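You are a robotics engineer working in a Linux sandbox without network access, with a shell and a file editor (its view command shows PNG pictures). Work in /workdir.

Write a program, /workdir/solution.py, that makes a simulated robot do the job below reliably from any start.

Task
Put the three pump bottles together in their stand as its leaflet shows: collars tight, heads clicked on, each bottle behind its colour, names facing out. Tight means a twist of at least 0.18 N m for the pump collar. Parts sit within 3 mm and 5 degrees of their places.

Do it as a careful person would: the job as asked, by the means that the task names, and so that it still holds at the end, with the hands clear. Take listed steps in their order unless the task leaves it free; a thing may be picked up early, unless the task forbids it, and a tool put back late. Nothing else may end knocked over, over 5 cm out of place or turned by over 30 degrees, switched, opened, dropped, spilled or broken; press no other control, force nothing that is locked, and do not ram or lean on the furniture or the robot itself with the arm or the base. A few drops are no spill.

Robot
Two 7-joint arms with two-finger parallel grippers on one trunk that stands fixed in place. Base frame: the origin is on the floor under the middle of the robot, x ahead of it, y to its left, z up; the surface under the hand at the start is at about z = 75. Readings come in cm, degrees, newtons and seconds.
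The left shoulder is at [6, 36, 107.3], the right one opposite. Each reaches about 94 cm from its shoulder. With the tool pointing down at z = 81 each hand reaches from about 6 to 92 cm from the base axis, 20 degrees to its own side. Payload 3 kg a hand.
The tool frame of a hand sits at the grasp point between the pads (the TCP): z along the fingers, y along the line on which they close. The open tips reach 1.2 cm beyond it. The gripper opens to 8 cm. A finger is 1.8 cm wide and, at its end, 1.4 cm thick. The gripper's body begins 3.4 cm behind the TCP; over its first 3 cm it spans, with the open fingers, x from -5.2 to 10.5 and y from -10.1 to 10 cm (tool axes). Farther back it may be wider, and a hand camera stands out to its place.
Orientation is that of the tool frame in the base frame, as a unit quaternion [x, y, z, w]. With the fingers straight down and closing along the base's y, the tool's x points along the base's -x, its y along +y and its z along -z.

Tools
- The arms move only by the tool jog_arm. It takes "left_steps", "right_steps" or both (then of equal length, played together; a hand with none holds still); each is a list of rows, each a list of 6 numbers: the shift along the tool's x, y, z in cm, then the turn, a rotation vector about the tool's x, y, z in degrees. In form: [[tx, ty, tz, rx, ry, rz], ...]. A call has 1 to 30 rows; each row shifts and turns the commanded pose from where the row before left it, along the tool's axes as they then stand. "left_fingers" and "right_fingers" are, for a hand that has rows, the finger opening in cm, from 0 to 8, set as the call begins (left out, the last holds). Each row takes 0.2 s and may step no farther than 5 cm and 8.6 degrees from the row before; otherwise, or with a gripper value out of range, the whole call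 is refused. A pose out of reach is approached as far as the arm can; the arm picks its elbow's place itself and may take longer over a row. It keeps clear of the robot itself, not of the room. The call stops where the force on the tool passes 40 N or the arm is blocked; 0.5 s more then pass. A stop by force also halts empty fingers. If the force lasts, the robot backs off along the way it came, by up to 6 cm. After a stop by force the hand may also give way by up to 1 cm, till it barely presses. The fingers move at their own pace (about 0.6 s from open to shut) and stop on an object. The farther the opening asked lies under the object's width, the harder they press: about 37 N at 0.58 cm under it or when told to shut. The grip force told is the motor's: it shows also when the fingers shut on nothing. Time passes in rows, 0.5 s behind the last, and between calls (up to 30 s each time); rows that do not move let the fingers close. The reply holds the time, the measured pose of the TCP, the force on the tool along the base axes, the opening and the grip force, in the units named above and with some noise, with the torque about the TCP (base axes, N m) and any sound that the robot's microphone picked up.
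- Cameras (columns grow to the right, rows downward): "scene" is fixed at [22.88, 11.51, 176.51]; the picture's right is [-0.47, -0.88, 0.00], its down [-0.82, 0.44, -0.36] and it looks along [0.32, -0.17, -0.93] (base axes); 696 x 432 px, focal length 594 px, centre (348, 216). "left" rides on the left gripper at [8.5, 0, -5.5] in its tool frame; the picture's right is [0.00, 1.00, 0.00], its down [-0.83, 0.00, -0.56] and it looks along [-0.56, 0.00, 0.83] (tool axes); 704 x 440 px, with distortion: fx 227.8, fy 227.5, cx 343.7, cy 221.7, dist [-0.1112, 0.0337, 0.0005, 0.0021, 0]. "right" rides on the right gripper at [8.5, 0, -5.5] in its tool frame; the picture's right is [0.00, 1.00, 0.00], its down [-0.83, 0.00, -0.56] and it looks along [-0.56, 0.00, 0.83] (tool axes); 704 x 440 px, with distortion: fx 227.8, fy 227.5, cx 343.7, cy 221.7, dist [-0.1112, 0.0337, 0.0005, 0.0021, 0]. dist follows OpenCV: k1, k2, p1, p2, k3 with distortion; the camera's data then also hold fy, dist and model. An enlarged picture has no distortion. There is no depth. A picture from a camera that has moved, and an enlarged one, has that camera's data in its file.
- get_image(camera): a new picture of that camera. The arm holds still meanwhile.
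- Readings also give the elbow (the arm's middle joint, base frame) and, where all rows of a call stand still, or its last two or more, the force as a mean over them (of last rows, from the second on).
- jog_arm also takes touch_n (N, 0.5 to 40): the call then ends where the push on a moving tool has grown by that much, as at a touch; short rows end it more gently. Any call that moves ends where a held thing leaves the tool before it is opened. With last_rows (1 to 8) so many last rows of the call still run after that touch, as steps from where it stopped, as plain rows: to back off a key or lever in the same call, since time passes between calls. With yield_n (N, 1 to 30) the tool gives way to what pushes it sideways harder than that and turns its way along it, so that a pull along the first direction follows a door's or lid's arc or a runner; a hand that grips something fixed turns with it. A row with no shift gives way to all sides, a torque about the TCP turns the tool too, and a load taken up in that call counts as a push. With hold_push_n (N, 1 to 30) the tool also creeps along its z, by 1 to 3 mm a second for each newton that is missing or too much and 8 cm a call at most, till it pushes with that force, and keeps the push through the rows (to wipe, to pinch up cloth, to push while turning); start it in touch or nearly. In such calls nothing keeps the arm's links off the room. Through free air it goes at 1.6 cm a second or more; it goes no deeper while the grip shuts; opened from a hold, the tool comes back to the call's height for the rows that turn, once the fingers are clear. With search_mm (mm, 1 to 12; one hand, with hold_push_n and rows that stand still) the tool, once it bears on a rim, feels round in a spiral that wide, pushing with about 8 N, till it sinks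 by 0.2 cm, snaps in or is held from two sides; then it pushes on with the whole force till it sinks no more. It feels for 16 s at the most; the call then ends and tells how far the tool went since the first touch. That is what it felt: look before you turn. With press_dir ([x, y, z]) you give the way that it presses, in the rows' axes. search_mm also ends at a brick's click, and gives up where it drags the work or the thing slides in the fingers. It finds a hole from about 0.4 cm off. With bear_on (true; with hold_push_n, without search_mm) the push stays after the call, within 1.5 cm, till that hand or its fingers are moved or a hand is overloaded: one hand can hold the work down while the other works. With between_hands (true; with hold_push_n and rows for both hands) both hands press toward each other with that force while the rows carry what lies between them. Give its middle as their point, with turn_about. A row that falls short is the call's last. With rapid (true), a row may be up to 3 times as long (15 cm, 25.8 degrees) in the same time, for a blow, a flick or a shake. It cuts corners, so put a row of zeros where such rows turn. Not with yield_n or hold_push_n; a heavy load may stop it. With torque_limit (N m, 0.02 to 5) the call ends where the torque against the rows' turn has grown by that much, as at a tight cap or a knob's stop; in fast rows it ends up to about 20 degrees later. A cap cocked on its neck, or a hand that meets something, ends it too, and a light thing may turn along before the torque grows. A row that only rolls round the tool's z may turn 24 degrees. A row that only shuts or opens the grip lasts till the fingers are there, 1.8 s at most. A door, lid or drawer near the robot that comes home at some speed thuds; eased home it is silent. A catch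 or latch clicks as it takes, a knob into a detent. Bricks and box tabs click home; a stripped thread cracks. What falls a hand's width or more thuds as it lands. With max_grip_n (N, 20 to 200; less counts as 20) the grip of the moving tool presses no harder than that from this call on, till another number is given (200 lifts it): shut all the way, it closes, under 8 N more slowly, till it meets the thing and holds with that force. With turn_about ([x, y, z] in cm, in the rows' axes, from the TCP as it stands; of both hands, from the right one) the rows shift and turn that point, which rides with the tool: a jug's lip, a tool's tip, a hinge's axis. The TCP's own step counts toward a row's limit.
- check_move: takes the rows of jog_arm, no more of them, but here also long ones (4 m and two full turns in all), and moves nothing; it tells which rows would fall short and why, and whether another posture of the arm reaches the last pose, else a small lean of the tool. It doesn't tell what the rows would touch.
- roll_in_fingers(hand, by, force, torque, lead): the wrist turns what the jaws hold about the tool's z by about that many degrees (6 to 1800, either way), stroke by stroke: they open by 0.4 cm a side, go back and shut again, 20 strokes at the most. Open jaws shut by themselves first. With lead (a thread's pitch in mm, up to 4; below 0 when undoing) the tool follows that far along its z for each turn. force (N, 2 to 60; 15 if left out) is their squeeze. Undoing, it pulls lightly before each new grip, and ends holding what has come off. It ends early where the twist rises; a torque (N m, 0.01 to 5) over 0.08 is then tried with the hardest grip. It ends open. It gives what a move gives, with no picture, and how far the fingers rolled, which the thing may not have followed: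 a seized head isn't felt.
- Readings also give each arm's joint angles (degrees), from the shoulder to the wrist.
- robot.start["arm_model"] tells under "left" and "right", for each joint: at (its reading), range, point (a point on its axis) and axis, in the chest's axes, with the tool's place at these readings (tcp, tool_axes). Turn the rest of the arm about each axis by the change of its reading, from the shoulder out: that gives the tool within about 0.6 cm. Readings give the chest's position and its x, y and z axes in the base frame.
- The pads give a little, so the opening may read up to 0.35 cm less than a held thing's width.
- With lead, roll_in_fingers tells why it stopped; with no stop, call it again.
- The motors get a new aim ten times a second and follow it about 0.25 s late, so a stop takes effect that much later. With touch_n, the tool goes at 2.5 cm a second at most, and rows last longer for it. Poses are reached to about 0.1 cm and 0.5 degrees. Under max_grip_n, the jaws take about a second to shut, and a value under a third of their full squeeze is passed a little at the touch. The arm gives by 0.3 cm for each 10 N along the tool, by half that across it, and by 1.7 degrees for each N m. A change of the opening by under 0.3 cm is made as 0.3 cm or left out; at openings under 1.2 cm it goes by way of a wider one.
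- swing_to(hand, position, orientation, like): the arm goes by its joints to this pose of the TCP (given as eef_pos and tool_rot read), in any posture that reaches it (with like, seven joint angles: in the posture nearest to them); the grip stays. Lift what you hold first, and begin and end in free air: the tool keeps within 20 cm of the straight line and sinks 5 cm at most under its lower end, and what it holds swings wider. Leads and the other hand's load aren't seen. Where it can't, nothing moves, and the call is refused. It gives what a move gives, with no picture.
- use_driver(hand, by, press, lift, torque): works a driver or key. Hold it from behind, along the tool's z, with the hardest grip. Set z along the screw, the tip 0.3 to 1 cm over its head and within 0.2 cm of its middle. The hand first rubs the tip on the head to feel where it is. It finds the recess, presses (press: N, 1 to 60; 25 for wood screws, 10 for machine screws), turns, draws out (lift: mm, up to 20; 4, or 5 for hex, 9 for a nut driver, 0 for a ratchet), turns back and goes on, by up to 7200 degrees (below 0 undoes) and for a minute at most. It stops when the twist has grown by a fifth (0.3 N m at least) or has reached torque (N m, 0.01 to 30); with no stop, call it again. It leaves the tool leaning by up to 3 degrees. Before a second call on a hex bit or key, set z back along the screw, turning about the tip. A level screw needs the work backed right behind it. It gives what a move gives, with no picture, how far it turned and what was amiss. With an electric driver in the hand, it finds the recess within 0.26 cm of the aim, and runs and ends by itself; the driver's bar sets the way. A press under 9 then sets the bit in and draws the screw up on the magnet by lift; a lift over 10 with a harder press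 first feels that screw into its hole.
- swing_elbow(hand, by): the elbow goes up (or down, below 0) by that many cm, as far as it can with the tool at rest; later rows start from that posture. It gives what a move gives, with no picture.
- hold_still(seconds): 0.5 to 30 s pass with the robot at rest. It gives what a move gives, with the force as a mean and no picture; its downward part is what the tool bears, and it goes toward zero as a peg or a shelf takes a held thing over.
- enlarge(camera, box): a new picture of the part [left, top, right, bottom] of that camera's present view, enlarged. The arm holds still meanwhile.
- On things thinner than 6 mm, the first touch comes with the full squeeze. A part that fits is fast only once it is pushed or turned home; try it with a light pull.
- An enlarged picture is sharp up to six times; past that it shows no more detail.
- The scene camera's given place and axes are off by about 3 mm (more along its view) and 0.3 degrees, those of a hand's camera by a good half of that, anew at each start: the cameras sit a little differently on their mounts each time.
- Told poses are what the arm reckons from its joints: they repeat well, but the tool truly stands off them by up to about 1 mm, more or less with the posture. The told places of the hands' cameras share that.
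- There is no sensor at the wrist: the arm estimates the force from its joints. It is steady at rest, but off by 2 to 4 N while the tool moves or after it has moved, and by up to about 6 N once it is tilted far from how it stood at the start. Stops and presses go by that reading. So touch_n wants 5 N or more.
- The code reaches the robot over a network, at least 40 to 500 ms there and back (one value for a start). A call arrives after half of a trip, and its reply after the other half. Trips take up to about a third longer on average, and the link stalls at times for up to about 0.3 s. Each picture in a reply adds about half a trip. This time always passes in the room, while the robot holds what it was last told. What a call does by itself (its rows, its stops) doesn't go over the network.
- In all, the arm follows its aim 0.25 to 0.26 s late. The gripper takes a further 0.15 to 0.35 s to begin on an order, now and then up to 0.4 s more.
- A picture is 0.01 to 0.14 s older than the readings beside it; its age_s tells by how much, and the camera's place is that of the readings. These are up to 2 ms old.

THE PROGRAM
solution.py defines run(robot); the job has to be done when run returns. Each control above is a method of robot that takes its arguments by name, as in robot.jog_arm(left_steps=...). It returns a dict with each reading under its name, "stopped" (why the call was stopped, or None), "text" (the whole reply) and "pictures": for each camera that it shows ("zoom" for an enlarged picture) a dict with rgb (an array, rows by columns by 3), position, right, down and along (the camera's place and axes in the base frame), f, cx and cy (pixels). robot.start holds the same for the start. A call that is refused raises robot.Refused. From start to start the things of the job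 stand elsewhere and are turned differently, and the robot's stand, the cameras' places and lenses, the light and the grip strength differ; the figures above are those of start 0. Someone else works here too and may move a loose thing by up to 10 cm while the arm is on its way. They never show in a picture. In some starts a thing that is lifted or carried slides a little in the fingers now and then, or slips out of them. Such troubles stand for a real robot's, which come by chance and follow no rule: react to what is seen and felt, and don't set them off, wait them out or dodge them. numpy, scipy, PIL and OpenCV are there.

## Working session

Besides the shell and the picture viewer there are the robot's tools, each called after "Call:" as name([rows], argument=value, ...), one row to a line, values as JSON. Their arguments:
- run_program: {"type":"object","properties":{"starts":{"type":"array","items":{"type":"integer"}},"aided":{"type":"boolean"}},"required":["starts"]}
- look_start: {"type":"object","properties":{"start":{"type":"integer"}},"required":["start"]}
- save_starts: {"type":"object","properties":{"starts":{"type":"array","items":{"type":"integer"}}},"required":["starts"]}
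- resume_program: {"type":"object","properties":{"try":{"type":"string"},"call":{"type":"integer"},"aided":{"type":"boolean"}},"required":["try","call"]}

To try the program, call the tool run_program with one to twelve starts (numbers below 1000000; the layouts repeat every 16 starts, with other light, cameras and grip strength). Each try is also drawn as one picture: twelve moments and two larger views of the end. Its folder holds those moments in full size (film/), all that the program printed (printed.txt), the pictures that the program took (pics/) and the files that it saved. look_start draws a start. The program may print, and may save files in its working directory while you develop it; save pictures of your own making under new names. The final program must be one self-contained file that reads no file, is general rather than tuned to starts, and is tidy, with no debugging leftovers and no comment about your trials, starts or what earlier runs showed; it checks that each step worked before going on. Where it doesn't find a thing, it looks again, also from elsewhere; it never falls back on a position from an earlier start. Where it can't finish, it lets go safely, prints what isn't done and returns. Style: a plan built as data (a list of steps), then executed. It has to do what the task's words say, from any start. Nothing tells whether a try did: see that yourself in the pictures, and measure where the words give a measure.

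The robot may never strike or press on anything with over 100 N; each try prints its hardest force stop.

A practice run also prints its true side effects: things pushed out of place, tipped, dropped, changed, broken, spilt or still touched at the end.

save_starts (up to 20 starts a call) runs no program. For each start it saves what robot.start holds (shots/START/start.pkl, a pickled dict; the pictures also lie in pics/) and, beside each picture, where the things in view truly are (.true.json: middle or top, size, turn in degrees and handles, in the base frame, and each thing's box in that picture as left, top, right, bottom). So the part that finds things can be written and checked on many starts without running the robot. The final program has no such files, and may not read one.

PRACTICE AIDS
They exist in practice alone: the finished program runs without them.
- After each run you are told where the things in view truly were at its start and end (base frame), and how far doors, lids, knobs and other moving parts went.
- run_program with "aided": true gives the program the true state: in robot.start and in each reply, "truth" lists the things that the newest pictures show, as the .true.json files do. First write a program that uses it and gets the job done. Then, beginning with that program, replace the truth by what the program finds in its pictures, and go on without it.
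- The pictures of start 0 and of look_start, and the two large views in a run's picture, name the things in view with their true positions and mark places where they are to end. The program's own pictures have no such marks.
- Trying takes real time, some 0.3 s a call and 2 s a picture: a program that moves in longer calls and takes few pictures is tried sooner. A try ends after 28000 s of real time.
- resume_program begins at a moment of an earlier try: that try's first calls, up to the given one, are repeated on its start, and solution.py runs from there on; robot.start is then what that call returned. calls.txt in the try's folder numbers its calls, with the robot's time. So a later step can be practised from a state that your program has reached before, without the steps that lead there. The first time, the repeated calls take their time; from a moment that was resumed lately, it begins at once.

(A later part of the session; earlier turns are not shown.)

```bash
cd /workdir; cat src/50_search.py src/60_arm.py src/65_plan.py
```

```text
# ---------------------------------------------------------------- finding things

def grid(xs, ys, z=0.0):
    return np.stack(np.broadcast_arrays(xs[:, None], ys[None, :], z), axis=-1).astype(float)


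def find_board(views):
    """The pose of the pale board on the darker table, and how well the pictures bear it out."""
    rim, ways = along(ring(16, 40, 0, 0), 3.0)
    inward = np.cross(Z, ways)
    places = grid(np.arange(30.0, 85), np.arange(-30.0, 30), TABLE_LEVEL + BOARD_THICKNESS).reshape(-1, 1, 3)
    paleness = {view: np.where(view.mask(view.screens), np.nan, cv2.GaussianBlur(view.tints @ (0.5, 1, 0), (0, 0), 2)) for view in views}
    guesses = []
    for R in tipped(Z, *range(-12, 13, 2)):
        steps = [view.sample(pale, places + (rim + inward) @ R.T) - view.sample(pale, places + (rim - inward) @ R.T)
                 for view, pale in paleness.items()]
        scores = np.nansum(np.tanh(np.array(steps) / 0.2), axis=(0, 2))
        guesses += [(scores[k], Pose(places[k, 0], R)) for k in np.argsort(-scores)[:12]]
    fits = [refine(BOARD, pose, views, (1, 1, 0.5, 0, 0, 2), reaches=(10, 8, 5, 3, 2.5))
            for _, pose in sorted(guesses, key=lambda guess: -guess[0])[:8]]
    return max(((pose, support(BOARD, pose, views)) for pose in fits), key=lambda fit: fit[1])


def floor_under(points, bodies):
    """The highest level of the bodies at each point's place."""
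    levels = np.full(len(points), -np.inf)
    for shape, pose in bodies:
        local = pose.inverse()(points)
        over = np.flatnonzero(np.all((local[:, :2] > shape.low[:2]) & (local[:, :2] < shape.high[:2]), axis=1))
        for z in np.unique([solid.points[:, 2].max() for solid in shape.solids] + [hole.points[:, 2].min() for hole in shape.holes]):
            local[:, 2] = z - 0.01
            inside = over[shape.outside(local[over]) < 0]
            levels[inside] = np.maximum(levels[inside], pose.p[2] + z)
    return levels


def resting(shape, R):
    """The shape's pose when it stands so on level zero, with its middle over the origin."""
    return Pose(-(R @ shape.middle) * (1, 1, 0) - (shape.points @ R.T)[:, 2].min() * Z, R)


class Search:
    """Finds things in a set of pictures: first where their colour fills space, then by their edges."""
    CELL = 0.3

    def __init__(self, views, board):
        self.board, self.views, self.shares = board, [], {}
        wood = board(grid(np.arange(-15.0, 15), np.arange(-39.0, 39)).reshape(-1, 3))
        means, spreads = np.float32(list(PAINTS.values())).transpose(1, 0, 2)
        for view in views:
            tints = view.sample(view.tints, wood[view.shows(wood)])
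            if len(tints) > 50:
                tints = tints[np.abs(tints[:, 1] - np.percentile(tints[:, 1], 35)) < 0.15]
                off = (view.tints[::2, ::2, None] - np.median(tints, axis=0) - means) / spreads
                odds = (1 + (off ** 2).sum(axis=-1) / 6) ** -4.5 / spreads.prod(axis=1)
                self.shares[view] = odds / odds.sum(axis=-1, keepdims=True)
                self.views.append(view)
        self.cells = board(grid(np.arange(-21, 21, self.CELL), np.arange(-62, 62, self.CELL)))

    def painted(self, kind, stand, known):
        """For each view, how likely each pixel is of a kind's colours; NaN where that says nothing."""
        maps = {}
        for view in self.views:
            share, ungrey = (cv2.warpAffine(self.shares[view] @ np.float32([paint in paints for paint in PAINTS]), 2.0 * np.eye(2, 3),
                                            tuple(map(int, view.size)), borderMode=cv2.BORDER_REPLICATE)
                             for paints in (kind.paints, set(kind.paints) - {"grey"}))
            blind = cv2.dilate(view.mask(view.screens + known), np.ones((3, 3))) | 1 - view.mask([(AIR, self.board)])
            maps[view] = np.where(blind, np.float32("nan"), np.where(cv2.dilate(view.mask(stand), np.ones((3, 3))), ungrey, share))
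        return maps

    @staticmethod
    def fullness(maps, points):
        """How surely the colour fills each point, by all the views that show it."""
        votes = np.log(0.1 + 0.9 * np.array([view.sample(share, points) for view, share in maps.items()]))
        return np.exp((np.nansum(votes, axis=0) - 0.5) / (np.isfinite(votes).sum(axis=0) + 0.25))

    def sections(self, shape, pose):
        """Three levels through a shape, each with a pattern that rewards its inside and punishes its border."""
        span = self.CELL * np.arange(-(cells := math.ceil((shape.radius + 1) / self.CELL)), cells + 1)
        levels = np.linspace(0, pose(shape.points)[:, 2].max(), 14)[1:-1]
        outside = np.array([shape.filled.outside(pose.inverse()(grid(span, span, z)).reshape(-1, 3)) for z in levels])
        outside = outside.reshape(len(levels), len(span), len(span))
        volume = np.cumsum((outside < 0.05).sum(axis=(1, 2)))
        for k in np.searchsorted(volume, volume[-1] * np.array([0.12, 0.5, 0.88])):
            inside, border = outside[k] < 0.05, (outside[k] > 0.3) & (outside[k] < 1.0)
            yield levels[k], np.float32(inside / inside.sum() - 0.8 * border / border.sum())

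    def guesses(self, kind, maps, floor, count):
        """The likeliest poses of a kind for each way that it can lie, as (score, pose)."""
        found = []
        for R in kind.rests:
            rest = resting(kind.shape, R)
            layers = [(np.float32(self.fullness(maps, floor + level * Z)), pattern) for level, pattern in self.sections(kind.shape, rest)]
            middle = (len(layers[0][1]) - 1) / 2
            yaws = np.arange(0, kind.period if R[2, 2] > 0.99 else 360, 5 if kind.shape.radius > 8 else 15)
            scores = np.array([sum(cv2.filter2D(full, -1, cv2.warpAffine(pattern, cv2.getRotationMatrix2D((middle, middle), float(yaw), 1), pattern.shape))
                                   for full, pattern in layers) / 3 for yaw in yaws])
            best = scores.max(axis=0)
            for _ in range(count):
                i, j = np.unravel_index(best.argmax(), best.shape)
                found.append((best[i, j], Pose(floor[i, j], self.board.R @ turn(Z, yaws[scores[:, i, j].argmax()])) @ rest))
                best[np.linalg.norm((floor - floor[i, j])[..., :2], axis=-1) < 0.5 + kind.shape.radius / 2] = -1
        return sorted(found, key=lambda guess: -guess[0])

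    def best_views(self, shape, pose, known):
        points = pose(shape.skin[::len(shape.skin) // 30 + 1])
        views = [view.behind(known) for view in self.views]
        return sorted(views, key=lambda view: -view.shows(points).mean() * view.scale(pose(shape.middle)))[:4]

    def rating(self, kind, pose, maps, known):
        """From 0 to 1, how well the colours and the edges bear out a thing of a kind at a pose."""
        inside, around = [], []
        for view, share in maps.items():
            mask = view.mask([(kind.shape, pose)])
            inside.append(share[mask > 0])
            around.append(share[cv2.dilate(mask, np.ones((11, 11))) > cv2.dilate(mask, np.ones((3, 3)))])
        inside, around = (np.nansum(part) / (np.isfinite(part).sum() + 20) for part in map(np.concatenate, (inside, around)))
        return max(inside - around, 0) * support(kind.shape, pose, self.best_views(kind.shape, pose, known))

    def confirm(self, kind, pose, stand, known):
        """Fit a thing anew where it is believed to be, as (rating, pose)."""
        return self.polish(kind, pose, self.painted(kind, stand, known), known, 0.5)

    def polish(self, kind, pose, maps, known, reach):
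        views = self.best_views(kind.shape, pose, known)
        pose = locate(kind.shape, [pose], views, (reach, reach, 0), (0.5, 0.5, 0.5, 8, 8, 0 if kind.round else 10))
        return self.rating(kind, pose, maps, known) * (1 if pose.lean < 10 else 0.9), pose

    def find(self, kind, count, stand, known):
        """Up to `count` separate things of a kind, on the table, board or stand, as (rating, pose)."""
        maps, floor = self.painted(kind, stand, known), self.cells.copy()
        levels = floor_under(floor.reshape(-1, 3), [(SLAB, self.board)] + stand)
        floor[..., 2] = levels.reshape(floor.shape[:2]).clip(self.board.p[2] - BOARD_THICKNESS)
        guesses = self.guesses(kind, maps, floor, count + 2)
        guesses = [pose for score, pose in guesses[:6 + 4 * count] if score > 0.4 * guesses[0][0]]
        guesses += [pose.turned(Z, 180, pose(kind.shape.middle)) for pose in guesses if kind.period == 360 or pose.lean > 70]
        rated, found = [self.polish(kind, pose, maps, known, min(0.3 * kind.shape.radius, 1.8)) for pose in guesses], []
        for rating, pose in sorted(rated, key=lambda guess: -guess[0]):
            if all(np.linalg.norm((pose(kind.shape.middle) - other(kind.shape.middle))[:2]) > min(kind.shape.radius, 2) for _, other in found):
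                found.append((rating, pose))
        trace("found", kind.name, [(round(q, 2), p.p.round(1).tolist(), round(p.lean)) for q, p in found[:count + 1]])
        return found[:count]


# ---------------------------------------------------------------- one arm

class Trouble(Exception):
    """Something did not go as planned."""


def heading(tool):
    return Pose(R=tool.R @ DOWN).yaw


class Arm:
    def __init__(self, robot, side):
        self.robot, self.side, self.sign = robot, side, 1 if side == "left" else -1
        self.shoulder = np.add(robot.start["chest position"], robot.start["arm_model"][side]["point"][0])
        self.lens = robot.start["pictures"][side]
        self.rest = hand_at((42, 52 * self.sign, 110))
        self.read(robot.start)
        self.aim = self.pose
        self.mount = self.pose.inverse() @ camera_of(self.lens)
        self.held, self.hold, self.calibrated = None, None, False

    def read(self, reply):
        self.pose = Pose(reply[f"{self.side}_eef_pos"], Rotation.from_quat(reply[f"{self.side}_tool_rot"]).as_matrix())
        self.force, self.torque = (np.array(reply[f"{self.side}_{name}"]) for name in ("wrist_force", "torque"))
        self.opening, self.text = reply[f"{self.side}_grip_width"], reply["text"]
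        return reply["stopped"]

    # ---- what it can reach and what room it takes

    def bearing(self, tool):
        """The heading at which the wrist's roll is in the middle of its range."""
        reach = tool.p - self.shoulder
        return math.degrees(math.atan2(reach[1], reach[0])) - 45 * self.sign

    def strain(self, tool):
        """How awkward a tool pose is; infinite if out of reach."""
        axis = tool.R[:, 2]
        flange = tool.p - 21 * axis - self.shoulder
        stretch = math.hypot(flange @ axis, np.linalg.norm(flange - (flange @ axis) * axis) - 8.8)
        roll = abs(wrap(heading(tool) - self.bearing(tool)))
        if stretch > 71.2 or roll > 145 or axis[2] > -0.42:
            return math.inf
        return abs(heading(tool)) / 240 + max(roll - 100, 0) / 45 + max(stretch - 66, 0) / 5 + max(-self.sign * tool.p[1], 0) / 60

    def bodies(self, tool, opening, load=None):
        """The hand and wrist at a tool pose, with a load given as a shape and its pose in the tool frame."""
        inward = tool.inverse()(self.shoulder)
        wrist = tool @ Pose(R=turn(Z, math.degrees(math.atan2(inward[1], inward[0]))))
        bodies = [(fingers_at(round(opening, 1)), tool), (PALM, tool), (CAMERA_HOUSING, tool), (WRIST, wrist)]
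        return bodies + ([(load[0], tool @ load[1])] if load else [])

    @property
    def load(self):
        return self.held and (self.held.kind.shape, self.hold)

    def can_follow(self, poses):
        reply = self.robot.check_move(**{f"{self.side}_steps": self.rows(poses, math.inf)})
        if "fall short" in reply["text"]:
            trace("check_move", self.side, reply["text"][:300])
            return False
        return True

    # ---- moving

    def rows(self, poses, pace):
        """Rows from the present aim through some poses, none longer than `pace` cm."""
        rows, last = [], self.aim
        for pose in poses:
            distance, angle = last.gap(pose)
            count = max(1, math.ceil(distance / pace), math.ceil(angle / (4 + pace)))
            for k in range(count):
                rows.append(last.toward(pose, k / count).inverse() @ last.toward(pose, (k + 1) / count))
            last = pose
        return [[*row.p.tolist(), *Rotation.from_matrix(row.R).as_rotvec(degrees=True).tolist()] for row in rows]

    def go(self, *poses, pace=4.5, fingers=None, touch=None):
        """Move through some poses. Tells whether a touch of so many newtons ended the move."""
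        rows, options = self.rows(poses, pace), {f"{self.side}_fingers": fingers, "touch_n": touch}
        options = {name: value for name, value in options.items() if value is not None}
        for first in range(0, len(rows), 30):
            stop = self.read(self.robot.jog_arm(**{f"{self.side}_steps": rows[first:first + 30]}, **options))
            if stop:
                trace("stop", self.side, stop[:90], self.pose.p, "for", poses[-1].p, self.force)
                self.aim = self.pose
                if touch and "force on the tool changed" in stop:
                    return True
                raise Trouble(f"the {self.side} arm stopped: {stop}")
        self.aim = poses[-1]
        if not touch and self.pose.gap(self.aim)[0] > 1.5:
            self.aim = self.pose
            raise Trouble(f"the {self.side} arm fell short")
        return False

    def settle(self, goal, point=(0, 0, 0), pace=1.0):
        """Bring the tool to a pose, and a point that rides with it to within the arm's play."""
        self.go(goal, goal, pace=pace)
        for _ in range(4):
            miss = goal(point) - self.pose(point)
            if np.linalg.norm(miss[:2]) < 0.035 and abs(miss[2]) < 0.07 and self.pose.gap(goal)[1] < 0.6:
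                break
            self.aim = self.pose.toward(goal, 0.25)
            self.go(goal, goal)
        trace("settled", _, goal(point) - self.pose(point), self.pose.gap(goal)[1])

    def set_fingers(self, opening):
        self.go(self.aim, fingers=opening)

    # ---- looking

    def enlarge(self, box):
        picture = self.robot.enlarge(camera=self.side, box=[round(v) for v in box])["pictures"]["zoom"]
        return View(picture, self.pose @ self.mount, self.bodies(self.pose, self.opening)[:2])

    def look_at(self, points):
        """An enlarged picture that holds some points."""
        local = (self.pose @ self.mount).inverse()(points)
        flat = (local[:, :2] / np.maximum(local[:, 2:], 1)).clip(-1.7, 1.7)
        square = (flat ** 2).sum(axis=1, keepdims=True)
        k1, k2 = self.lens.get("dist", (0, 0))[:2]
        pixels = flat * (1 + k1 * square + k2 * square ** 2) * self.lens["f"] + (self.lens["cx"], self.lens["cy"])
        size = np.array(self.lens["rgb"].shape[1::-1])
        half = size / 2 * np.clip(((np.ptp(pixels, axis=0) + 30) / size).max(), 0.2, 1)
        middle = np.clip((pixels.min(axis=0) + pixels.max(axis=0)) / 2, half, size - half)
        return self.enlarge([*(middle - half), *(middle + half)])

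    def own(self, view):
        """A view of this hand's camera in the tool frame."""
        view = copy.copy(view)
        view.camera, view.screens = self.mount, [(shape, Pose()) for shape, _ in view.screens[:2]]
        return view

    def calibrate(self):
        """Find from the picture of the open fingers how the camera sits on the hand. Tells how well that went."""
        lines = finger_lines(self.opening)
        view = self.own(self.look_at(np.vstack([1.35 * lines.points, lines.points])))
        view.screens = []
        shifts = np.array(list(product(np.arange(-0.6, 0.61, 0.05), repeat=3)))
        pose = Pose(shifts[edge_scores(lines, Pose(), shifts, [view], 2.0).argmax()])
        pose = refine(lines, pose, [view], (0.3, 0.3, 0.3, 0, 0, 0.3), frame=self.mount, reaches=(5, 3, 2.5, 2.5))
        quality = support(lines, pose, [view])
        trace("calibrated", self.side, pose, quality)
        if quality > 0.7:
            self.mount = pose.inverse() @ self.mount
        return quality > 0.7


# ---------------------------------------------------------------- the plan

@dataclass(frozen=True, eq=False)
class Step:
    """One part and its seat in the stand's frame. All heights are of the part's foot over that seat."""
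    kind: Kind
    seat: tuple
    rim: float              # where it meets what it goes into
    hosts: tuple = ()       # what guides it, in turn; the stand if nothing else
    stop: float = 0.0       # where plain lowering ends
    fall: float = 0.0       # from where it may drop home, if the fingers can't follow
    finish: str = None      # what makes it fast

    def __str__(self):
        slot = {PITCH: " (left)", 0: " (middle)", -PITCH: " (right)"}[self.seat[1]] if self.hosts else ""
        return f"{self.finish or 'put in'} the {self.kind.name}{slot}"


SLOTS = ((AMBER, PITCH), (CREAM, 0), (BLUE, -PITCH))

# In the order of the leaflet.
PLAN = [
    *(Step(bottle, (0, y, 0.8), rim=2.7) for bottle, y in SLOTS),
    *(Step(CHAMBER_KIND, (0, y, 1.8), rim=11.4, hosts=(bottle,)) for bottle, y in SLOTS),
    *(Step(SPRING_KIND, (0, y, 10.2), rim=4.2, hosts=(CHAMBER_KIND,), fall=3.6) for _, y in SLOTS),
    *(Step(PISTON_KIND, (0, y, 13.2), rim=1.2, hosts=(CHAMBER_KIND,)) for _, y in SLOTS),
    *(Step(COLLAR_KIND, (0, y, 12.0), rim=5.4, hosts=(PISTON_KIND, bottle), stop=0.6, finish="tighten") for bottle, y in SLOTS),
    *(Step(HEAD_KIND, (0, y, 16.35), rim=1.05, hosts=(PISTON_KIND, COLLAR_KIND), stop=1.0, finish="click on") for _, y in SLOTS),
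    Step(TRAY_KIND, (-5.28, 0, 1.6), rim=0.75),
    Step(STRIP_KIND, (-7.76, 0, 1.6), rim=0.75, fall=0.3),
]


# ---------------------------------------------------------------- what is known of the table

@dataclass(eq=False)
class Thing:
    kind: Kind
    pose: Pose = None       # None while it is in a hand or lost

    @property
    def body(self):
        return self.kind.shape, self.pose

    @property
    def middle(self):
        return self.pose(self.kind.shape.middle)

    @property
    def points(self):
        return self.pose(self.kind.shape.points)

    @property
    def top(self):
        return self.pose(self.kind.shape.high[2] * Z)


def tidied(kind, pose):
    """The same pose, upright if it nearly is; a round thing is spun so that its y is level."""
    if pose.lean < 5:
        R = turn(Z, 0 if kind.round else pose.yaw)
    elif kind.round and pose.lean < 175:
        level = unit(np.cross(Z, pose.R[:, 2]))
        R = np.column_stack([np.cross(level, pose.R[:, 2]), level, pose.R[:, 2]])
    else:
        R = DOWN if kind.round else pose.R
    return Pose(pose(kind.shape.middle) - R @ kind.shape.middle, R)


class Bench:
    def __init__(self):
        self.board = None
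        self.things = [Thing(kind) for kind in KIT]
        self.stand = self.things[0]
        self.placed = {}

    def loose(self, kind=None):
        return [thing for thing in self.things[1:] if thing not in self.placed.values() and kind in (None, thing.kind)]

    def bodies(self, but=()):
        return [thing.body for thing in self.things if thing.pose and thing not in but]

    def fixtures(self):
        return [(shape, self.board) for shape in FIXTURES]

    def furniture(self):
        return self.fixtures() + [(shape, self.board) for shape in (SLAB, TABLE, BACKDROP)]

    def hosts(self, step):
        slot = {thing.kind: thing for other, thing in self.placed.items() if other.seat[:2] == step.seat[:2]}
        return [slot[kind] for kind in step.hosts] or [self.stand]

    def seat(self, step, host=None):
        """Where a step's part belongs: by the stand, or under the top of a host as that really stands."""
        seat = self.stand.pose @ Pose(step.seat)
        if host in (None, self.stand):
            return seat
        own = next(other for other, thing in self.placed.items() if thing is host)
        return Pose(host.top + (step.seat[2] - own.seat[2] - host.kind.shape.high[2]) * Z, seat.R)

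    def move(self, thing, pose):
        """Note a thing's new pose; the stand takes along what is in it."""
        if thing is self.stand and thing.pose:
            for part in self.placed.values():
                part.pose = pose @ thing.pose.inverse() @ part.pose
        thing.pose = pose

    def lose(self, thing):
        thing.pose = None
        self.placed = {step: other for step, other in self.placed.items() if other is not thing}

    def update(self, views):
        """Check in wide pictures that the loose things are where they were, and search for those that are not."""
        self.board = refine(BOARD, self.board, views, (0.3, 0.3, 0.3, 0, 0, 0.5), reaches=(4, 3, 2.5))
        search = Search(views, self.board)
        rating, pose = search.confirm(STAND_KIND, self.stand.pose, [], self.bodies([self.stand])) if self.stand.pose else (0, None)
        if rating < 0.35:
            (rating, pose), = search.find(STAND_KIND, 1, [], [])
        if rating < 0.25:
            return
        self.move(self.stand, tidied(STAND_KIND, pose))
        for thing in self.loose():
            if thing.pose:
                rating, pose = search.confirm(thing.kind, thing.pose, [self.stand.body], self.bodies([self.stand, thing]))
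                thing.pose = tidied(thing.kind, pose) if rating > 0.3 else None
        for kind in dict.fromkeys(KIT[1:]):
            lost = [thing for thing in self.loose(kind) if not thing.pose]
            found = search.find(kind, len(lost), [self.stand.body], self.bodies([self.stand])) if lost else []
            for thing, (rating, pose) in zip(lost, found):
                thing.pose = tidied(kind, pose) if rating > 0.2 else None
```

```bash
cd /workdir; cat src/70_routes.py
```

```text
# ---------------------------------------------------------------- choosing grips and ways

def sweep(poses, spacing):
    """Poses along a path, about `spacing` cm apart at the hand's ends."""
    yield poses[0]
    for a, b in zip(poses, poses[1:]):
        distance, angle = a.gap(b)
        count = math.ceil((distance + angle / 5) / spacing)
        yield from (a.toward(b, k / count) for k in range(1, count + 1))


def raised(pose, by):
    return pose.shifted(by * Z)


def at_level(pose, level):
    return raised(pose, level - pose.p[2])


def lowest(bodies):
    return min(pose(shape.points)[:, 2].min() for shape, pose in bodies)


class Router:
    """Finds clear ways for an arm with a given opening and load: up, across and down."""

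    def __init__(self, arm, obstacles, opening, load=None, skyline=0.0):
        self.arm, self.obstacles, self.opening, self.load, self.skyline = arm, obstacles, opening, load, skyline

    def room(self, poses, enough, needed=0.0):
        for pose in sweep(poses, max(enough, 1.2)):
            enough = self.obstacles.clearance(self.arm.bodies(pose, self.opening, self.load), enough)
            if enough < needed:
                break
        return enough

    def crossing(self, start, goal):
        """Poses from start to goal that roll the wrist the way that it can go."""
        first, last = (self.arm.bearing(tool) + wrap(heading(tool) - self.arm.bearing(tool)) for tool in (start, goal))
        unturned = start.turned(Z, -first), goal.turned(Z, -last)
        shares = np.linspace(0, 1, 2 + int(abs(last - first) / 70))
        return [unturned[0].toward(unturned[1], share).turned(Z, first + share * (last - first)) for share in shares]

    def way_up(self, pose):
        """The pose, and if something hangs over it, a pose beside it from which the hand can rise."""
        needed = min(self.room([pose], 0.9), 0.8) - 0.15
        for aside in (None, -X, -Y, Y, unit(-X - Y), unit(Y - X), X):
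            way = [pose] if aside is None else [pose, pose.shifted(4 * aside)]
            if self.room(way + [raised(way[-1], 20)], 1.5, needed) >= needed:
                return way
        return [pose, pose]

    def route(self, start, goal):
        """Legs, each a list of poses, from start to goal; None if there is no way."""
        if self.arm.strain(goal) == math.inf or self.room([goal], 0.3) < 0.1:
            return None
        near = start.gap(goal)[0] < 9 and start.gap(goal)[1] < 20
        needed = min(self.room([start], 1.5), self.room([goal], 1.5)) - 0.1
        if near and self.room([start, goal], 1.5, needed) >= needed:
            return [[start, goal]]
        out, back = self.way_up(start), self.way_up(goal)
        hanging = max(pose.p[2] - lowest(self.arm.bodies(pose, self.opening, self.load)) for pose in (start, goal))
        low = max(start.p[2], goal.p[2], 0 if near else self.skyline + hanging + 1.5)
        for level in np.arange(low, max(low, 112) + 1, 2.5):
            across = self.crossing(at_level(out[-1], level), at_level(back[-1], level))
            if self.room(across, 2.5, 1.8) >= 1.8:
                legs = [out, [out[-1], across[0]], across, [across[-1], back[-1]], back[::-1]]
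                return [leg for leg in legs if len(leg) > 2 or max(leg[0].gap(leg[-1])) > 0.01]
        return None


@dataclass
class Grasp:
    """An arm's way to take a thing: `hold` is the thing's pose in the tool frame."""
    arm: Arm
    thing: Thing
    grip: Grip
    hold: Pose
    opening: float

    @property
    def tool(self):
        return self.thing.pose @ self.hold.inverse()

    @property
    def hover(self):
        """The tool pose with the fingertips just over the thing."""
        return raised(self.tool, self.thing.points[:, 2].max() + 1.5 - lowest([(fingers_at(1.0), self.tool)]))


@dataclass
class Transfer:
    """A grasp, and the likeness of the goal (as a spin) and the height over it at which the thing is let go."""
    grasp: Grasp
    spin: Pose
    height: float

    def tool(self, goal, height, hold=None):
        return raised(goal @ self.spin, height) @ (hold or self.grasp.hold).inverse()


class Planner:
    def __init__(self, bench, arms):
        self.bench, self.arms = bench, arms

    def obstacles(self, arm, but=(), extra=()):
        idle = [body for other in self.arms if other is not arm for body in other.bodies(other.rest, 8.0)]
        return Obstacles(self.bench.furniture() + self.bench.bodies(but) + idle + list(extra))

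    def router(self, arm, opening, load=None, but=()):
        tops = [thing.points[:, 2].max() for thing in self.bench.loose() if thing.pose and thing not in but]
        return Router(arm, self.obstacles(arm, but), opening, load, max(tops, default=0))

    @staticmethod
    def ranked(arm, grip, poses):
        """The reachable ones of some poses of a thing, as (cost, pose), easiest first."""
        costs = [(arm.strain(pose @ grip.tool) + 6 * abs((pose.R @ grip.tool.R)[2, 1]), pose) for pose in poses]
        return sorted((pair for pair in costs if pair[0] < 6), key=lambda pair: pair[0])

    def grasps(self, arm, thing, grip, extra=()):
        """The clear ways to take a thing with a grip, best first."""
        obstacles = self.obstacles(arm, extra=extra)
        others = Obstacles(self.bench.fixtures() + self.bench.bodies([thing]) + list(extra))
        found = []
        for cost, pose in self.ranked(arm, grip, thing.kind.likenesses(thing.pose)):
            if len(found) > 1 and cost > sorted(pair[0] for pair in found)[1]:
                break
            for slack in (1.6, 1.0):
                grasp = Grasp(arm, thing, grip, (pose @ grip.tool).inverse() @ thing.pose, min(grip.width + slack, 8.0))
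                way = [grasp.tool, grasp.hover]
                if Router(arm, obstacles, grasp.opening).room(way, 0.3, 0.08) >= 0.08:
                    found.append((cost + 1.6 - slack + 3 * (1 - Router(arm, others, grasp.opening).room(way, 1.0)), grasp))
                    break
        return [grasp for _, grasp in sorted(found, key=lambda pair: pair[0])]

    def releases(self, arm, thing, grip, goal, rim, fall):
        """The clear ways to let a thing go at a goal, best first, as (pose of the thing, height)."""
        router = Router(arm, self.obstacles(arm, [thing]), min(grip.width + 1.0, 8.0))
        for _, pose in self.ranked(arm, grip, thing.kind.likenesses(goal)):
            tool = pose @ grip.tool
            height = next((h for h in np.arange(0, fall + 0.01, 0.1) if router.room([raised(tool, h)], 0.3) >= 0.12), None)
            if height is not None and router.room([raised(tool, height), raised(tool, rim + 3)], 0.3, 0.1) >= 0.1:
                yield pose, height

    def transfers(self, thing, goal, rim=0.0, fall=0.0, dearest=3.0):
        """The ways to bring a thing to a goal in one grip, best first."""
        options = []
        for arm, grip in product(self.arms, thing.kind.grips):
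            if grip.cost < dearest and (picks := self.ranked(arm, grip, thing.kind.likenesses(thing.pose))):
                if puts := self.ranked(arm, grip, thing.kind.likenesses(goal)):
                    options.append((grip.cost + picks[0][0] + puts[0][0], arm, grip))
        for _, arm, grip in sorted(options, key=lambda option: option[0]):
            if grasps := self.grasps(arm, thing, grip)[:2]:
                for (pose, height), grasp in product(islice(self.releases(arm, thing, grip, goal, rim, fall), 2), grasps):
                    yield Transfer(grasp, goal.inverse() @ pose @ grip.tool @ grasp.hold, height)

    def lifted(self, arm, tool, load, but=()):
        """The tool pose at which a load that was just taken has come free."""
        obstacles = self.obstacles(arm, but)
        rise = next((h for h in np.arange(2.5, 16, 1.5) if obstacles.clearance([(load[0], raised(tool, h) @ load[1])], 1) > 0.6), 2.5)
        return raised(tool, rise)

    def feasible(self, transfer, goal, rim):
        """Whether there are clear ways for a whole transfer, and the arm can follow them."""
        grasp, arm, thing = transfer.grasp, transfer.grasp.arm, transfer.grasp.thing
        load = thing.kind.shape, grasp.hold
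        lifted = self.lifted(arm, grasp.tool, load, [thing])
        there = self.router(arm, grasp.opening).route(arm.aim, grasp.hover)
        back = there and self.router(arm, grasp.grip.width, load, [thing]).route(lifted, transfer.tool(goal, rim + 3))
        if not back:
            return False
        there, back = ([pose for leg in legs for pose in leg[1:]] for legs in (there, back))
        return arm.can_follow([*there, grasp.tool, lifted, *back, transfer.tool(goal, transfer.height)])

    def direct(self, thing, goal, rim=0.0, fall=0.0, dearest=3.0):
        tried = islice(self.transfers(thing, goal, rim, fall, dearest), 16)
        return next((transfer for transfer in tried if self.feasible(transfer, goal, rim)), None)

    def free_spots(self, thing, R, extra=()):
        """Poses at which a thing can be set down on the board with room around it, best first."""
        shape, board = thing.kind.shape, self.bench.board
        others = Obstacles(self.bench.fixtures() + self.bench.bodies([thing]) + list(extra))
        spots = []
        for x, y in product(np.arange(-13.5, 12, 2.5), np.arange(-35, 36, 2.5)):
            pose = board @ Pose((x, y, 0)) @ resting(shape, R)
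            if np.all(np.abs(board.inverse()(pose(shape.points))[:, :2]) < (15.5, 39.5)):
                if (room := others.clearance([(shape, pose)], 5)) > 1.2:
                    spots.append((np.linalg.norm(pose.p[:2] - (48, 0)) / 8 - room, pose))
        chosen = []
        for _, pose in sorted(spots, key=lambda pair: pair[0]):
            if all(pose.gap(other)[0] > 4.5 for other in chosen):
                chosen.append(pose)
        return chosen[:8]

    def staged(self, thing, step, extra=()):
        """A transfer to a free spot from which the thing is better placed for its step, and that spot."""
        kind, seat = thing.kind, self.bench.seat(step)
        for spot in self.free_spots(thing, np.eye(3), extra):
            was, thing.pose = thing.pose, spot
            useful = next(self.transfers(thing, seat, step.rim, step.fall), None)
            thing.pose = was
            if useful and (transfer := self.direct(thing, spot, fall=0.5, dearest=9)):
                return transfer, spot
        if thing.pose.lean > 120:
            side = next(R for R in kind.rests if abs(R[2, 2]) < 0.2)
            for yaw in (0, 90, 180, 270):
                for spot in self.free_spots(thing, turn(Z, yaw) @ side, extra)[:3]:
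                    if transfer := self.direct(thing, spot, fall=0.5, dearest=9):
                        return transfer, spot
        return None, None
```

```bash
cd /workdir; cat src/80_job.py dev/rec.py
```

```text
# ---------------------------------------------------------------- doing the job

# Where each hand takes its wide pictures, as x, y (to its own side), yaw and tilt over the board.
SURVEYS = (((4.5, 5, 0, 15), (-5, 13, 0, 20), (4.5, 27, 0, 15), (-5, 37, 0, 20)),
           ((-3, 3, 0, 25), (9, 14, 70, 20), (9, 30, 90, 25), (-6, 46, 70, 20)))
# Sideways offsets for fresh tries at a seat.
NUDGES = ((0, 0, 0), (0, 0, 0), (0.12, 0, 0), (-0.12, 0, 0), (0, 0.12, 0), (0, -0.12, 0))
TOUCH = 6.0


class Job:
    def __init__(self, robot):
        self.robot = robot
        self.arms = [Arm(robot, side) for side in ("left", "right")]
        self.bench = Bench()
        self.planner = Planner(self.bench, self.arms)

    # ---- getting about

    def travel(self, arm, goal, opening=None):
        for other in self.arms:
            if other is not arm and other.aim.gap(other.rest)[0] > 1:
                self.follow(other, other.rest, None)
        self.follow(arm, goal, opening)

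    def follow(self, arm, goal, opening):
        router = self.planner.router(arm, opening or arm.opening, arm.load)
        legs = router.route(arm.aim, goal)
        if legs is None:
            raise Trouble(f"there is no clear way for the {arm.side} arm")
        trace("route", arm.side, [leg[-1].p.round(1).tolist() for leg in legs], round(heading(goal)))
        for leg in legs:
            pace = np.clip(2 * router.room(leg, 2.3), 1.2, 3.0 if arm.held else 4.5)
            arm.go(*leg[1:], pace=pace, fingers=opening if leg is legs[-1] else None)

    # ---- looking

    def get_ready(self):
        """Calibrate the cameras and find the board."""
        for arm in self.arms:
            arm.go(at_level(arm.aim, max(arm.aim.p[2], 112)), fingers=8.0)
        for x, y in ((48, 22), (58, 20), (42, 28)):
            views = []
            for arm in self.arms:
                arm.go(hand_at((x, y * arm.sign, 112), tilt=15))
                arm.calibrated = arm.calibrated or arm.calibrate()
                views.append(arm.enlarge((40, 0, 664, 390)))
            self.bench.board, quality = find_board(views)
            trace("board", self.bench.board, quality)
            if quality > 0.7 and all(arm.calibrated for arm in self.arms):
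                return
        if quality < 0.5:
            raise Trouble("the board with the parts was not found")

    def survey(self):
        """Look over the whole table, and from more sides if a thing is still missing."""
        views = []
        for spots in SURVEYS:
            for arm in self.arms:
                for x, y, yaw, tilt in spots:
                    pose = self.bench.board @ hand_at((x, y * arm.sign, 28), yaw * arm.sign, tilt)
                    while arm.strain(pose) == math.inf and pose.p[0] > 35:
                        pose = pose.shifted(-X)
                    self.travel(arm, pose, 8.0)
                    views.append(arm.enlarge((88, 0, 600, 320)))
            self.bench.update(views)
            if all(thing.pose for thing in self.bench.things):
                return

    def inspect(self, arm, hover, points, opening=None):
        """Two close pictures: from a step aside, as nearly over the points as may be, and from the hover pose."""
        router = self.planner.router(arm, opening or arm.opening, arm.load)
        back, across = unit(hover.R[:, 0] * (-1, -1, 0)), unit(hover.R[:, 1] * (1, 1, 0))
        asides = [hover.shifted(by + rise * Z) for by in (6 * back, 3.5 * back, 5 * across, -5 * across, -4 * back) for rise in (1.5, 4)]
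        aside = next((pose for pose in asides if arm.strain(pose) < math.inf and router.room([pose], 1.5) > 1.0
                      and router.room([hover, pose], 0.5) > 0.15), raised(hover, 2))
        views = []
        for pose in (aside, hover):
            self.travel(arm, pose, opening)
            arm.go(pose)
            carried = [arm.pose(arm.hold(arm.held.kind.shape.points))] if arm.held and pose is hover else []
            views.append(arm.look_at(np.vstack([points, *carried])).behind(arm.bodies(arm.pose, arm.opening, arm.load)[4:]))
        return views

    def relocate(self, thing, views, reach=0.5, level=0.25, lean=4.0):
        """Fit a thing anew in close pictures. Tells how well they bear it out."""
        kind = thing.kind
        views = [view.behind(self.bench.bodies([thing]) + self.bench.fixtures()) for view in views]
        spin = 0 if kind.round else 3
        pose = locate(kind.shape, [thing.pose], views, (reach, reach, level), (0.3, 0.3, 0.3, lean, lean, spin))
        if pose.lean < 5:
            pose = refine(kind.shape, Pose(pose.p, thing.pose.R if kind.round and thing.pose.lean < 5 else tidied(kind, pose).R), views,
                          (0.2, 0.2, 0.2, 0.7, 0.7, spin), reaches=(5, 3, 2.5))
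        quality = min(support(kind.shape, pose, [view]) for view in views[-1:]), support(kind.shape, pose, views)
        trace("relocated", kind.name, pose, "moved", pose.p - thing.pose.p, np.array(quality), compare(kind, pose))
        sketch(views, [(kind.shape, pose)], kind.name)
        if min(quality) > 0.5:
            self.bench.move(thing, pose)
        return min(quality) > 0.5

    def refit_hold(self, arm, view):
        """Measure how the held thing sits in the fingers; it may have slid or swung."""
        shape, views = arm.held.kind.shape, [arm.own(view)]
        pads = Pose((0, 0, 0.6))
        spread = (0.08, 0.04, 0.08, 1.0, 2.5, 0.0 if arm.held.kind.round else 2.5)
        kept = refine(shape, arm.hold, views, spread, frame=pads)
        swung = [arm.hold.turned(Y, angle, pads.p) for angle in np.arange(-15, 16, 3 if shape.radius < 4 else 1.5)]
        slid = locate(shape, swung, views, (0.5, 0, 1.0), (0.2, 0.04, 0.2, 1.5, 1.5, spread[5]))
        qualities = [support(shape, hold, views) for hold in (kept, slid)]
        hold = slid if qualities[1] > qualities[0] + 0.05 else kept
        trace("hold", arm.held.kind.name, "kept", kept.p - arm.hold.p, arm.hold.gap(kept)[1], "slid", slid.p - arm.hold.p, arm.hold.gap(slid)[1], np.array(qualities), compare(arm.held.kind, arm.pose @ hold))
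        sketch(views, [(shape, hold)], "held " + arm.held.kind.name)
        if max(qualities) < 0.45:
            raise Trouble(f"the {arm.held.kind.name} does not sit in the fingers as it should")
        arm.hold = hold

    # ---- taking and letting go

    def take(self, grasp):
        """Find a thing exactly, and close the fingers on it."""
        arm, thing = grasp.arm, grasp.thing
        views = self.inspect(arm, grasp.hover, margin(thing.points, 1.0), grasp.opening)
        if not self.relocate(thing, views, reach=0.8):
            if thing in self.bench.loose():
                self.bench.lose(thing)
            raise Trouble(f"the {thing.kind.name} is not where it was")
        if self.planner.router(arm, grasp.opening).room([grasp.tool, grasp.hover], 0.3) < -0.1:
            raise Trouble(f"there is no room to take the {thing.kind.name}")
        tool = grasp.tool if thing.pose.lean > 5 else tidied_tool(grasp)
        arm.go(at_level(tool, grasp.hover.p[2]), pace=1.5)
        if arm.go(tool, pace=0.5, touch=TOUCH) and arm.pose.p[2] > tool.p[2] + 0.25:
            raise Trouble(f"the fingers met something over the {thing.kind.name}")
        arm.settle(tool)
        arm.set_fingers(0.0)
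        trace("gripped", thing.kind.name, arm.opening, arm.force)
        if not max(grasp.grip.width - 0.45, 0.07) < arm.opening < grasp.grip.width + 0.3:
            arm.set_fingers(grasp.opening)
            if thing in self.bench.loose():
                self.bench.lose(thing)
            raise Trouble(f"the fingers did not get the {thing.kind.name}")

    def lift(self, grasp):
        arm = grasp.arm
        arm.held, arm.hold, grasp.thing.pose = grasp.thing, grasp.hold, None
        arm.go(self.planner.lifted(arm, arm.aim, arm.load), pace=1.0)

    def open(self, arm):
        """Open the fingers a little; what they held is taken to stay where it is."""
        if arm.held:
            arm.held.pose, arm.held = arm.pose @ arm.hold, None
        arm.set_fingers(min(arm.opening + 1.1, 8.0))

    def withdraw(self, arm, thing):
        """Raise the open fingers over a thing."""
        arm.go(raised(arm.aim, max(thing.points[:, 2].max() + 1.5 - lowest([(fingers_at(1.0), arm.aim)]), 1.5)), pace=0.8)

    def set_down(self, transfer, spot):
        """Stand the held thing on a free spot."""
        arm, thing = transfer.grasp.arm, transfer.grasp.thing
        self.travel(arm, transfer.tool(spot, 3, arm.hold))
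        self.refit_hold(arm, arm.look_at(margin(arm.pose(arm.hold(thing.kind.shape.points)), 1.0)))
        arm.go(transfer.tool(spot, 1 + transfer.height, arm.hold), pace=1.0)
        arm.go(transfer.tool(spot, transfer.height - 0.15, arm.hold), pace=0.25, touch=TOUCH)
        self.open(arm)
        thing.pose = tidied(thing.kind, at_level(thing.pose, spot.p[2]))
        self.withdraw(arm, thing)

    def stage(self, thing, step, extra=()):
        transfer, spot = self.planner.staged(thing, step, extra)
        if transfer is None:
            raise Trouble(f"neither hand can take the {thing.kind.name}")
        trace("stage", thing.kind.name, thing.pose, "to", spot, transfer.grasp.arm.side, transfer.grasp.grip.cost)
        self.take(transfer.grasp)
        self.lift(transfer.grasp)
        self.set_down(transfer, spot)

    # ---- putting a part in its place

    def seat_points(self, step):
        """What a close picture of a step's seat should hold."""
        rim = raised(self.bench.seat(step), step.rim)
        return margin(rim.p[None], 2.5) if step.hosts else margin(rim(step.kind.shape.points * (1, 1, 0)), 2.0)

    def insert(self, transfer, step):
        """Lower the held part into its seat, looking and aiming anew whenever it meets a rim."""
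        arm, bench = transfer.grasp.arm, self.bench
        hosts, end = bench.hosts(step), max(step.stop, transfer.height)
        for nudge in NUDGES:
            views = self.inspect(arm, transfer.tool(bench.seat(step, hosts[0]), step.rim + 3, arm.hold), self.seat_points(step))
            self.refit_hold(arm, views[-1])
            for host in hosts:
                if not self.relocate(host, views, lean=0.3 if host is bench.stand else 2.0):
                    raise Trouble(f"the {host.kind.name} is not where it was")
            first, last = (bench.seat(step, host).shifted(nudge) for host in (hosts[0], hosts[-1]))
            arm.go(transfer.tool(first, step.rim + 1.5, arm.hold), pace=1.0)
            arm.settle(transfer.tool(first, step.rim + 0.3, arm.hold), arm.hold.p)
            over = max(step.rim - 0.6, end)
            way = [(first, over), (last, max(over - 0.8, end)), (last, end - (0.0 if transfer.height or step.stop > 0.8 else 0.15))]
            arm.go(*(transfer.tool(seat, height, arm.hold) for seat, height in way), pace=0.4, touch=TOUCH)
            height = arm.pose(arm.hold.p)[2] - last.p[2]
            trace("inserted", step.kind.name, "height", height, "end", end, arm.force, compare(step.kind, arm.pose @ arm.hold))
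            if height < end + 0.3:
                bench.placed[step] = arm.held
                arm.held.pose, arm.held = arm.pose @ arm.hold, None
                return
            arm.go(at_level(arm.aim, transfer.tool(first, step.rim + 3, arm.hold).p[2]), pace=0.8)
        raise Trouble(f"the {step.kind.name} would not go in")

    def bring(self, step):
        """Take a part for a step, by way of a free spot if need be, and lower it into its seat."""
        for _ in range(4):
            things = sorted((thing for thing in self.bench.loose(step.kind) if thing.pose), key=lambda thing: -thing.pose.p[1])
            if not things:
                raise Trouble(f"no {step.kind.name} was found")
            seat = self.bench.seat(step)
            for thing in things:
                if transfer := self.planner.direct(thing, seat, step.rim, max(step.fall, step.stop)):
                    trace("transfer", thing.kind.name, thing.pose, transfer.grasp.arm.side, "cost", transfer.grasp.grip.cost, "open", transfer.grasp.opening, "height", transfer.height)
                    self.take(transfer.grasp)
                    self.lift(transfer.grasp)
                    self.insert(transfer, step)
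                    return transfer.grasp.arm
            self.stage(things[0], step)
        raise Trouble(f"the {step.kind.name} could not be brought to its place")

    def tighten(self, arm, step):
        """Screw the collar down, then measure the twist that it bears."""
        collar = self.bench.placed[step]
        upright = hand_at((*self.bench.seat(step, self.bench.hosts(step)[-1]).p[:2], 0), heading(arm.aim))
        level = self.bench.seat(step, self.bench.hosts(step)[-1]).p[2] + COLLAR_KIND.grips[0].tool.p[2]
        self.open(arm)
        for turns in range(6):
            arm.settle(at_level(upright, level + max(step.stop - 0.2 * turns, 0)))
            stop = arm.read(self.robot.roll_in_fingers(hand=arm.side, by=240, force=25, torque=0.28, lead=3))
            arm.aim = arm.pose
            trace("rolled", stop, arm.pose.p, heading(arm.pose), arm.text[-120:].replace("\n", " | "), compare(step.kind, collar.pose))
            if stop:
                break
        for _ in range(3):
            arm.settle(at_level(upright, level))
            slack = arm.torque[2]
            arm.set_fingers(0.0)
            for _ in range(20):
                pose = arm.aim.turned(Z, -2)
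                arm.go(pose, pose, pose)
                if arm.torque[2] - slack > 0.33:
                    break
            loaded = arm.torque[2]
            self.open(arm)
            trace("twist", _, slack, loaded, arm.torque[2], compare(step.kind, collar.pose))
            if loaded - arm.torque[2] > 0.22:
                collar.pose = self.bench.seat(step, self.bench.hosts(step)[-1])
                arm.settle(at_level(upright, level))
                arm.set_fingers(0.0)
                arm.go(arm.aim.turned(Z, 4.5), pace=0.5)
                return
        raise Trouble("the collar does not get tight")

    def click_on(self, arm, step):
        """Press the head straight down until it snaps onto the stem."""
        start, weight = arm.pose, arm.force[2]
        for _ in range(22):
            pose = arm.aim.shifted(0.5 * (start.p - arm.pose.p) * (1, 1, 0) - 0.12 * Z)
            arm.go(pose, pose, pose)
            trace("press", arm.pose.p, arm.force, "snap" in arm.text)
            if "snap" in arm.text or arm.force[2] - weight > 31:
                break
        snapped = "snap" in arm.text
        arm.aim = raised(arm.pose, -0.03 * (arm.force[2] - weight))
        arm.go(raised(arm.pose, -0.1), pace=0.2)
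        self.bench.placed[step].pose = self.bench.seat(step, self.bench.hosts(step)[-1])
        if not snapped:
            raise Trouble("the head did not click")

    def check(self, arm, step):
        """See that the part sits in its place."""
        bench, thing = self.bench, self.bench.placed[step]
        host = bench.hosts(step)[-1]
        thing.pose = bench.seat(step, host)
        self.withdraw(arm, thing)
        views = self.inspect(arm, arm.aim, np.vstack([self.seat_points(step), thing.top]))
        if step.finish == "tighten":
            views = [arm.look_at(np.vstack([bench.stand.points, host.points]))] + views
            self.relocate(bench.stand, views[:1], level=0, lean=0.3)
        self.relocate(host, views, lean=0.3 if host is bench.stand else 2.0)
        seen = self.relocate(thing, views, level=0.7)
        off = bench.seat(step, host).inverse() @ thing.pose
        trace("CHECK", str(step), seen, off, "host yaw", (bench.stand.pose.inverse() @ host.pose).yaw)

    def do(self, step):
        arm = self.bring(step)
        if step.finish:
            {"tighten": self.tighten, "click on": self.click_on}[step.finish](arm, step)
        self.open(arm)
        self.check(arm, step)


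def margin(points, by):
    return np.vstack([points + by * way for way in (X, -X, Y, -Y)])


def tidied_tool(grasp):
    """The tool pose of a grasp on a thing that is taken to stand exactly upright."""
    pose = grasp.thing.pose
    upright = Pose(R=turn(Z, pose.yaw))
    point = grasp.hold.inverse().p
    return Pose(pose(point) - upright(point), upright.R) @ grasp.hold.inverse()


def run(robot):
    job = Job(robot)
    job.get_ready()
    job.survey()
    for step in PLAN:
        trace("STEP", str(step))
        job.do(step)
    for arm in job.arms:
        job.travel(arm, arm.rest)


# ---- development harness (not part of the final program)
import pickle as _pickle, sys as _sys, time as _time, traceback as _tb
class _Rec:
    def __init__(s,robot):
        s._r=robot; s.start=robot.start; s.Refused=robot.Refused; s._f=open('replies.pkl','wb'); s.n=0; s.truth=robot.start.get('truth'); s._dump('start',{},robot.start)
    def _dump(s,name,kw,r):
        q=dict(r); q['pictures']={k:{a:b for a,b in v.items() if a!='rgb'} for k,v in r.get('pictures',{}).items()}
        _pickle.dump((name,kw,q),s._f); s._f.flush()
    def __getattr__(s,name):
        def call(**kw):
            r=getattr(s._r,name)(**kw); s.n+=1; s._dump(name,kw,r); _STATE['n']=s.n; _STATE['t']=r.get('time_s',_STATE['t'])
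            if r.get('truth') is not None: _STATE['truth']=r['truth']
            if name=='enlarge': _STATE['pic']+=1
            return r
        return call
_STATE=dict(n=0,t=0,truth=[],pic=0)
_LOG=None
def trace(*a):
    global _LOG
    if _LOG is None: _LOG=open('log.txt','w',buffering=1)
    np.set_printoptions(precision=2,suppress=True,linewidth=200)
    print(f"[{_STATE['n']} p{_STATE['pic']} {_STATE['t']:.0f}s]",*[f'{x:.2f}' if isinstance(x,float) else (f'<{x.p} yaw {x.yaw:.1f} lean {x.lean:.1f}>' if isinstance(x,Pose) else x) for x in a],file=_LOG)
_run=run
def run(robot):
    t=_time.process_time()
    try: _run(_Rec(robot) if not hasattr(robot,'replay') else robot)
    except Exception:
        trace(_tb.format_exc()); raise
    trace('cpu',_time.process_time()-t)
_NAMES={'amber bottle':'refill bottle','cream bottle':'refill bottle','blue bottle':'refill bottle','drip tray':'drip tray','name strip':'name strip'}
def compare(kind,pose):
    c=pose(kind.shape.middle); tt=[t for t in _STATE['truth'] or [] if t['name']==_NAMES.get(kind.name,'pump '+kind.name)]
    if not tt: return ''
    t=min(tt,key=lambda t:np.linalg.norm(c-t['centre'])); e=c-t['centre']
    return f"[vs truth {e.round(2)} yaw {t['yaw']+90:.0f} tilt {t['tilt']}]" if np.linalg.norm(e)<3 else ''
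def sketch(views,items,label):
    ims=[]
    for v in views[-2:]:
        im=np.clip(v.rgb[...,::-1]*min(2.5,130/v.rgb.mean()),0,255).astype(np.uint8).copy()
        for shape,pose in items:
            e=edges_of(shape,pose,v,9)
            for p,o in zip(e.pixels,e.outline): cv2.circle(im,tuple((p*16).round().astype(int)),22,(0,0,255) if o else (0,255,0),-1,cv2.LINE_AA,4)
        ims.append(cv2.resize(im,(704,440)))
    _STATE['k']=_STATE.get('k',0)+1
    cv2.imwrite(f"k{_STATE['k']:03d}_p{_STATE['pic']}_{label.replace(' ','_')}.jpg",np.hstack(ims),[1,80])
```

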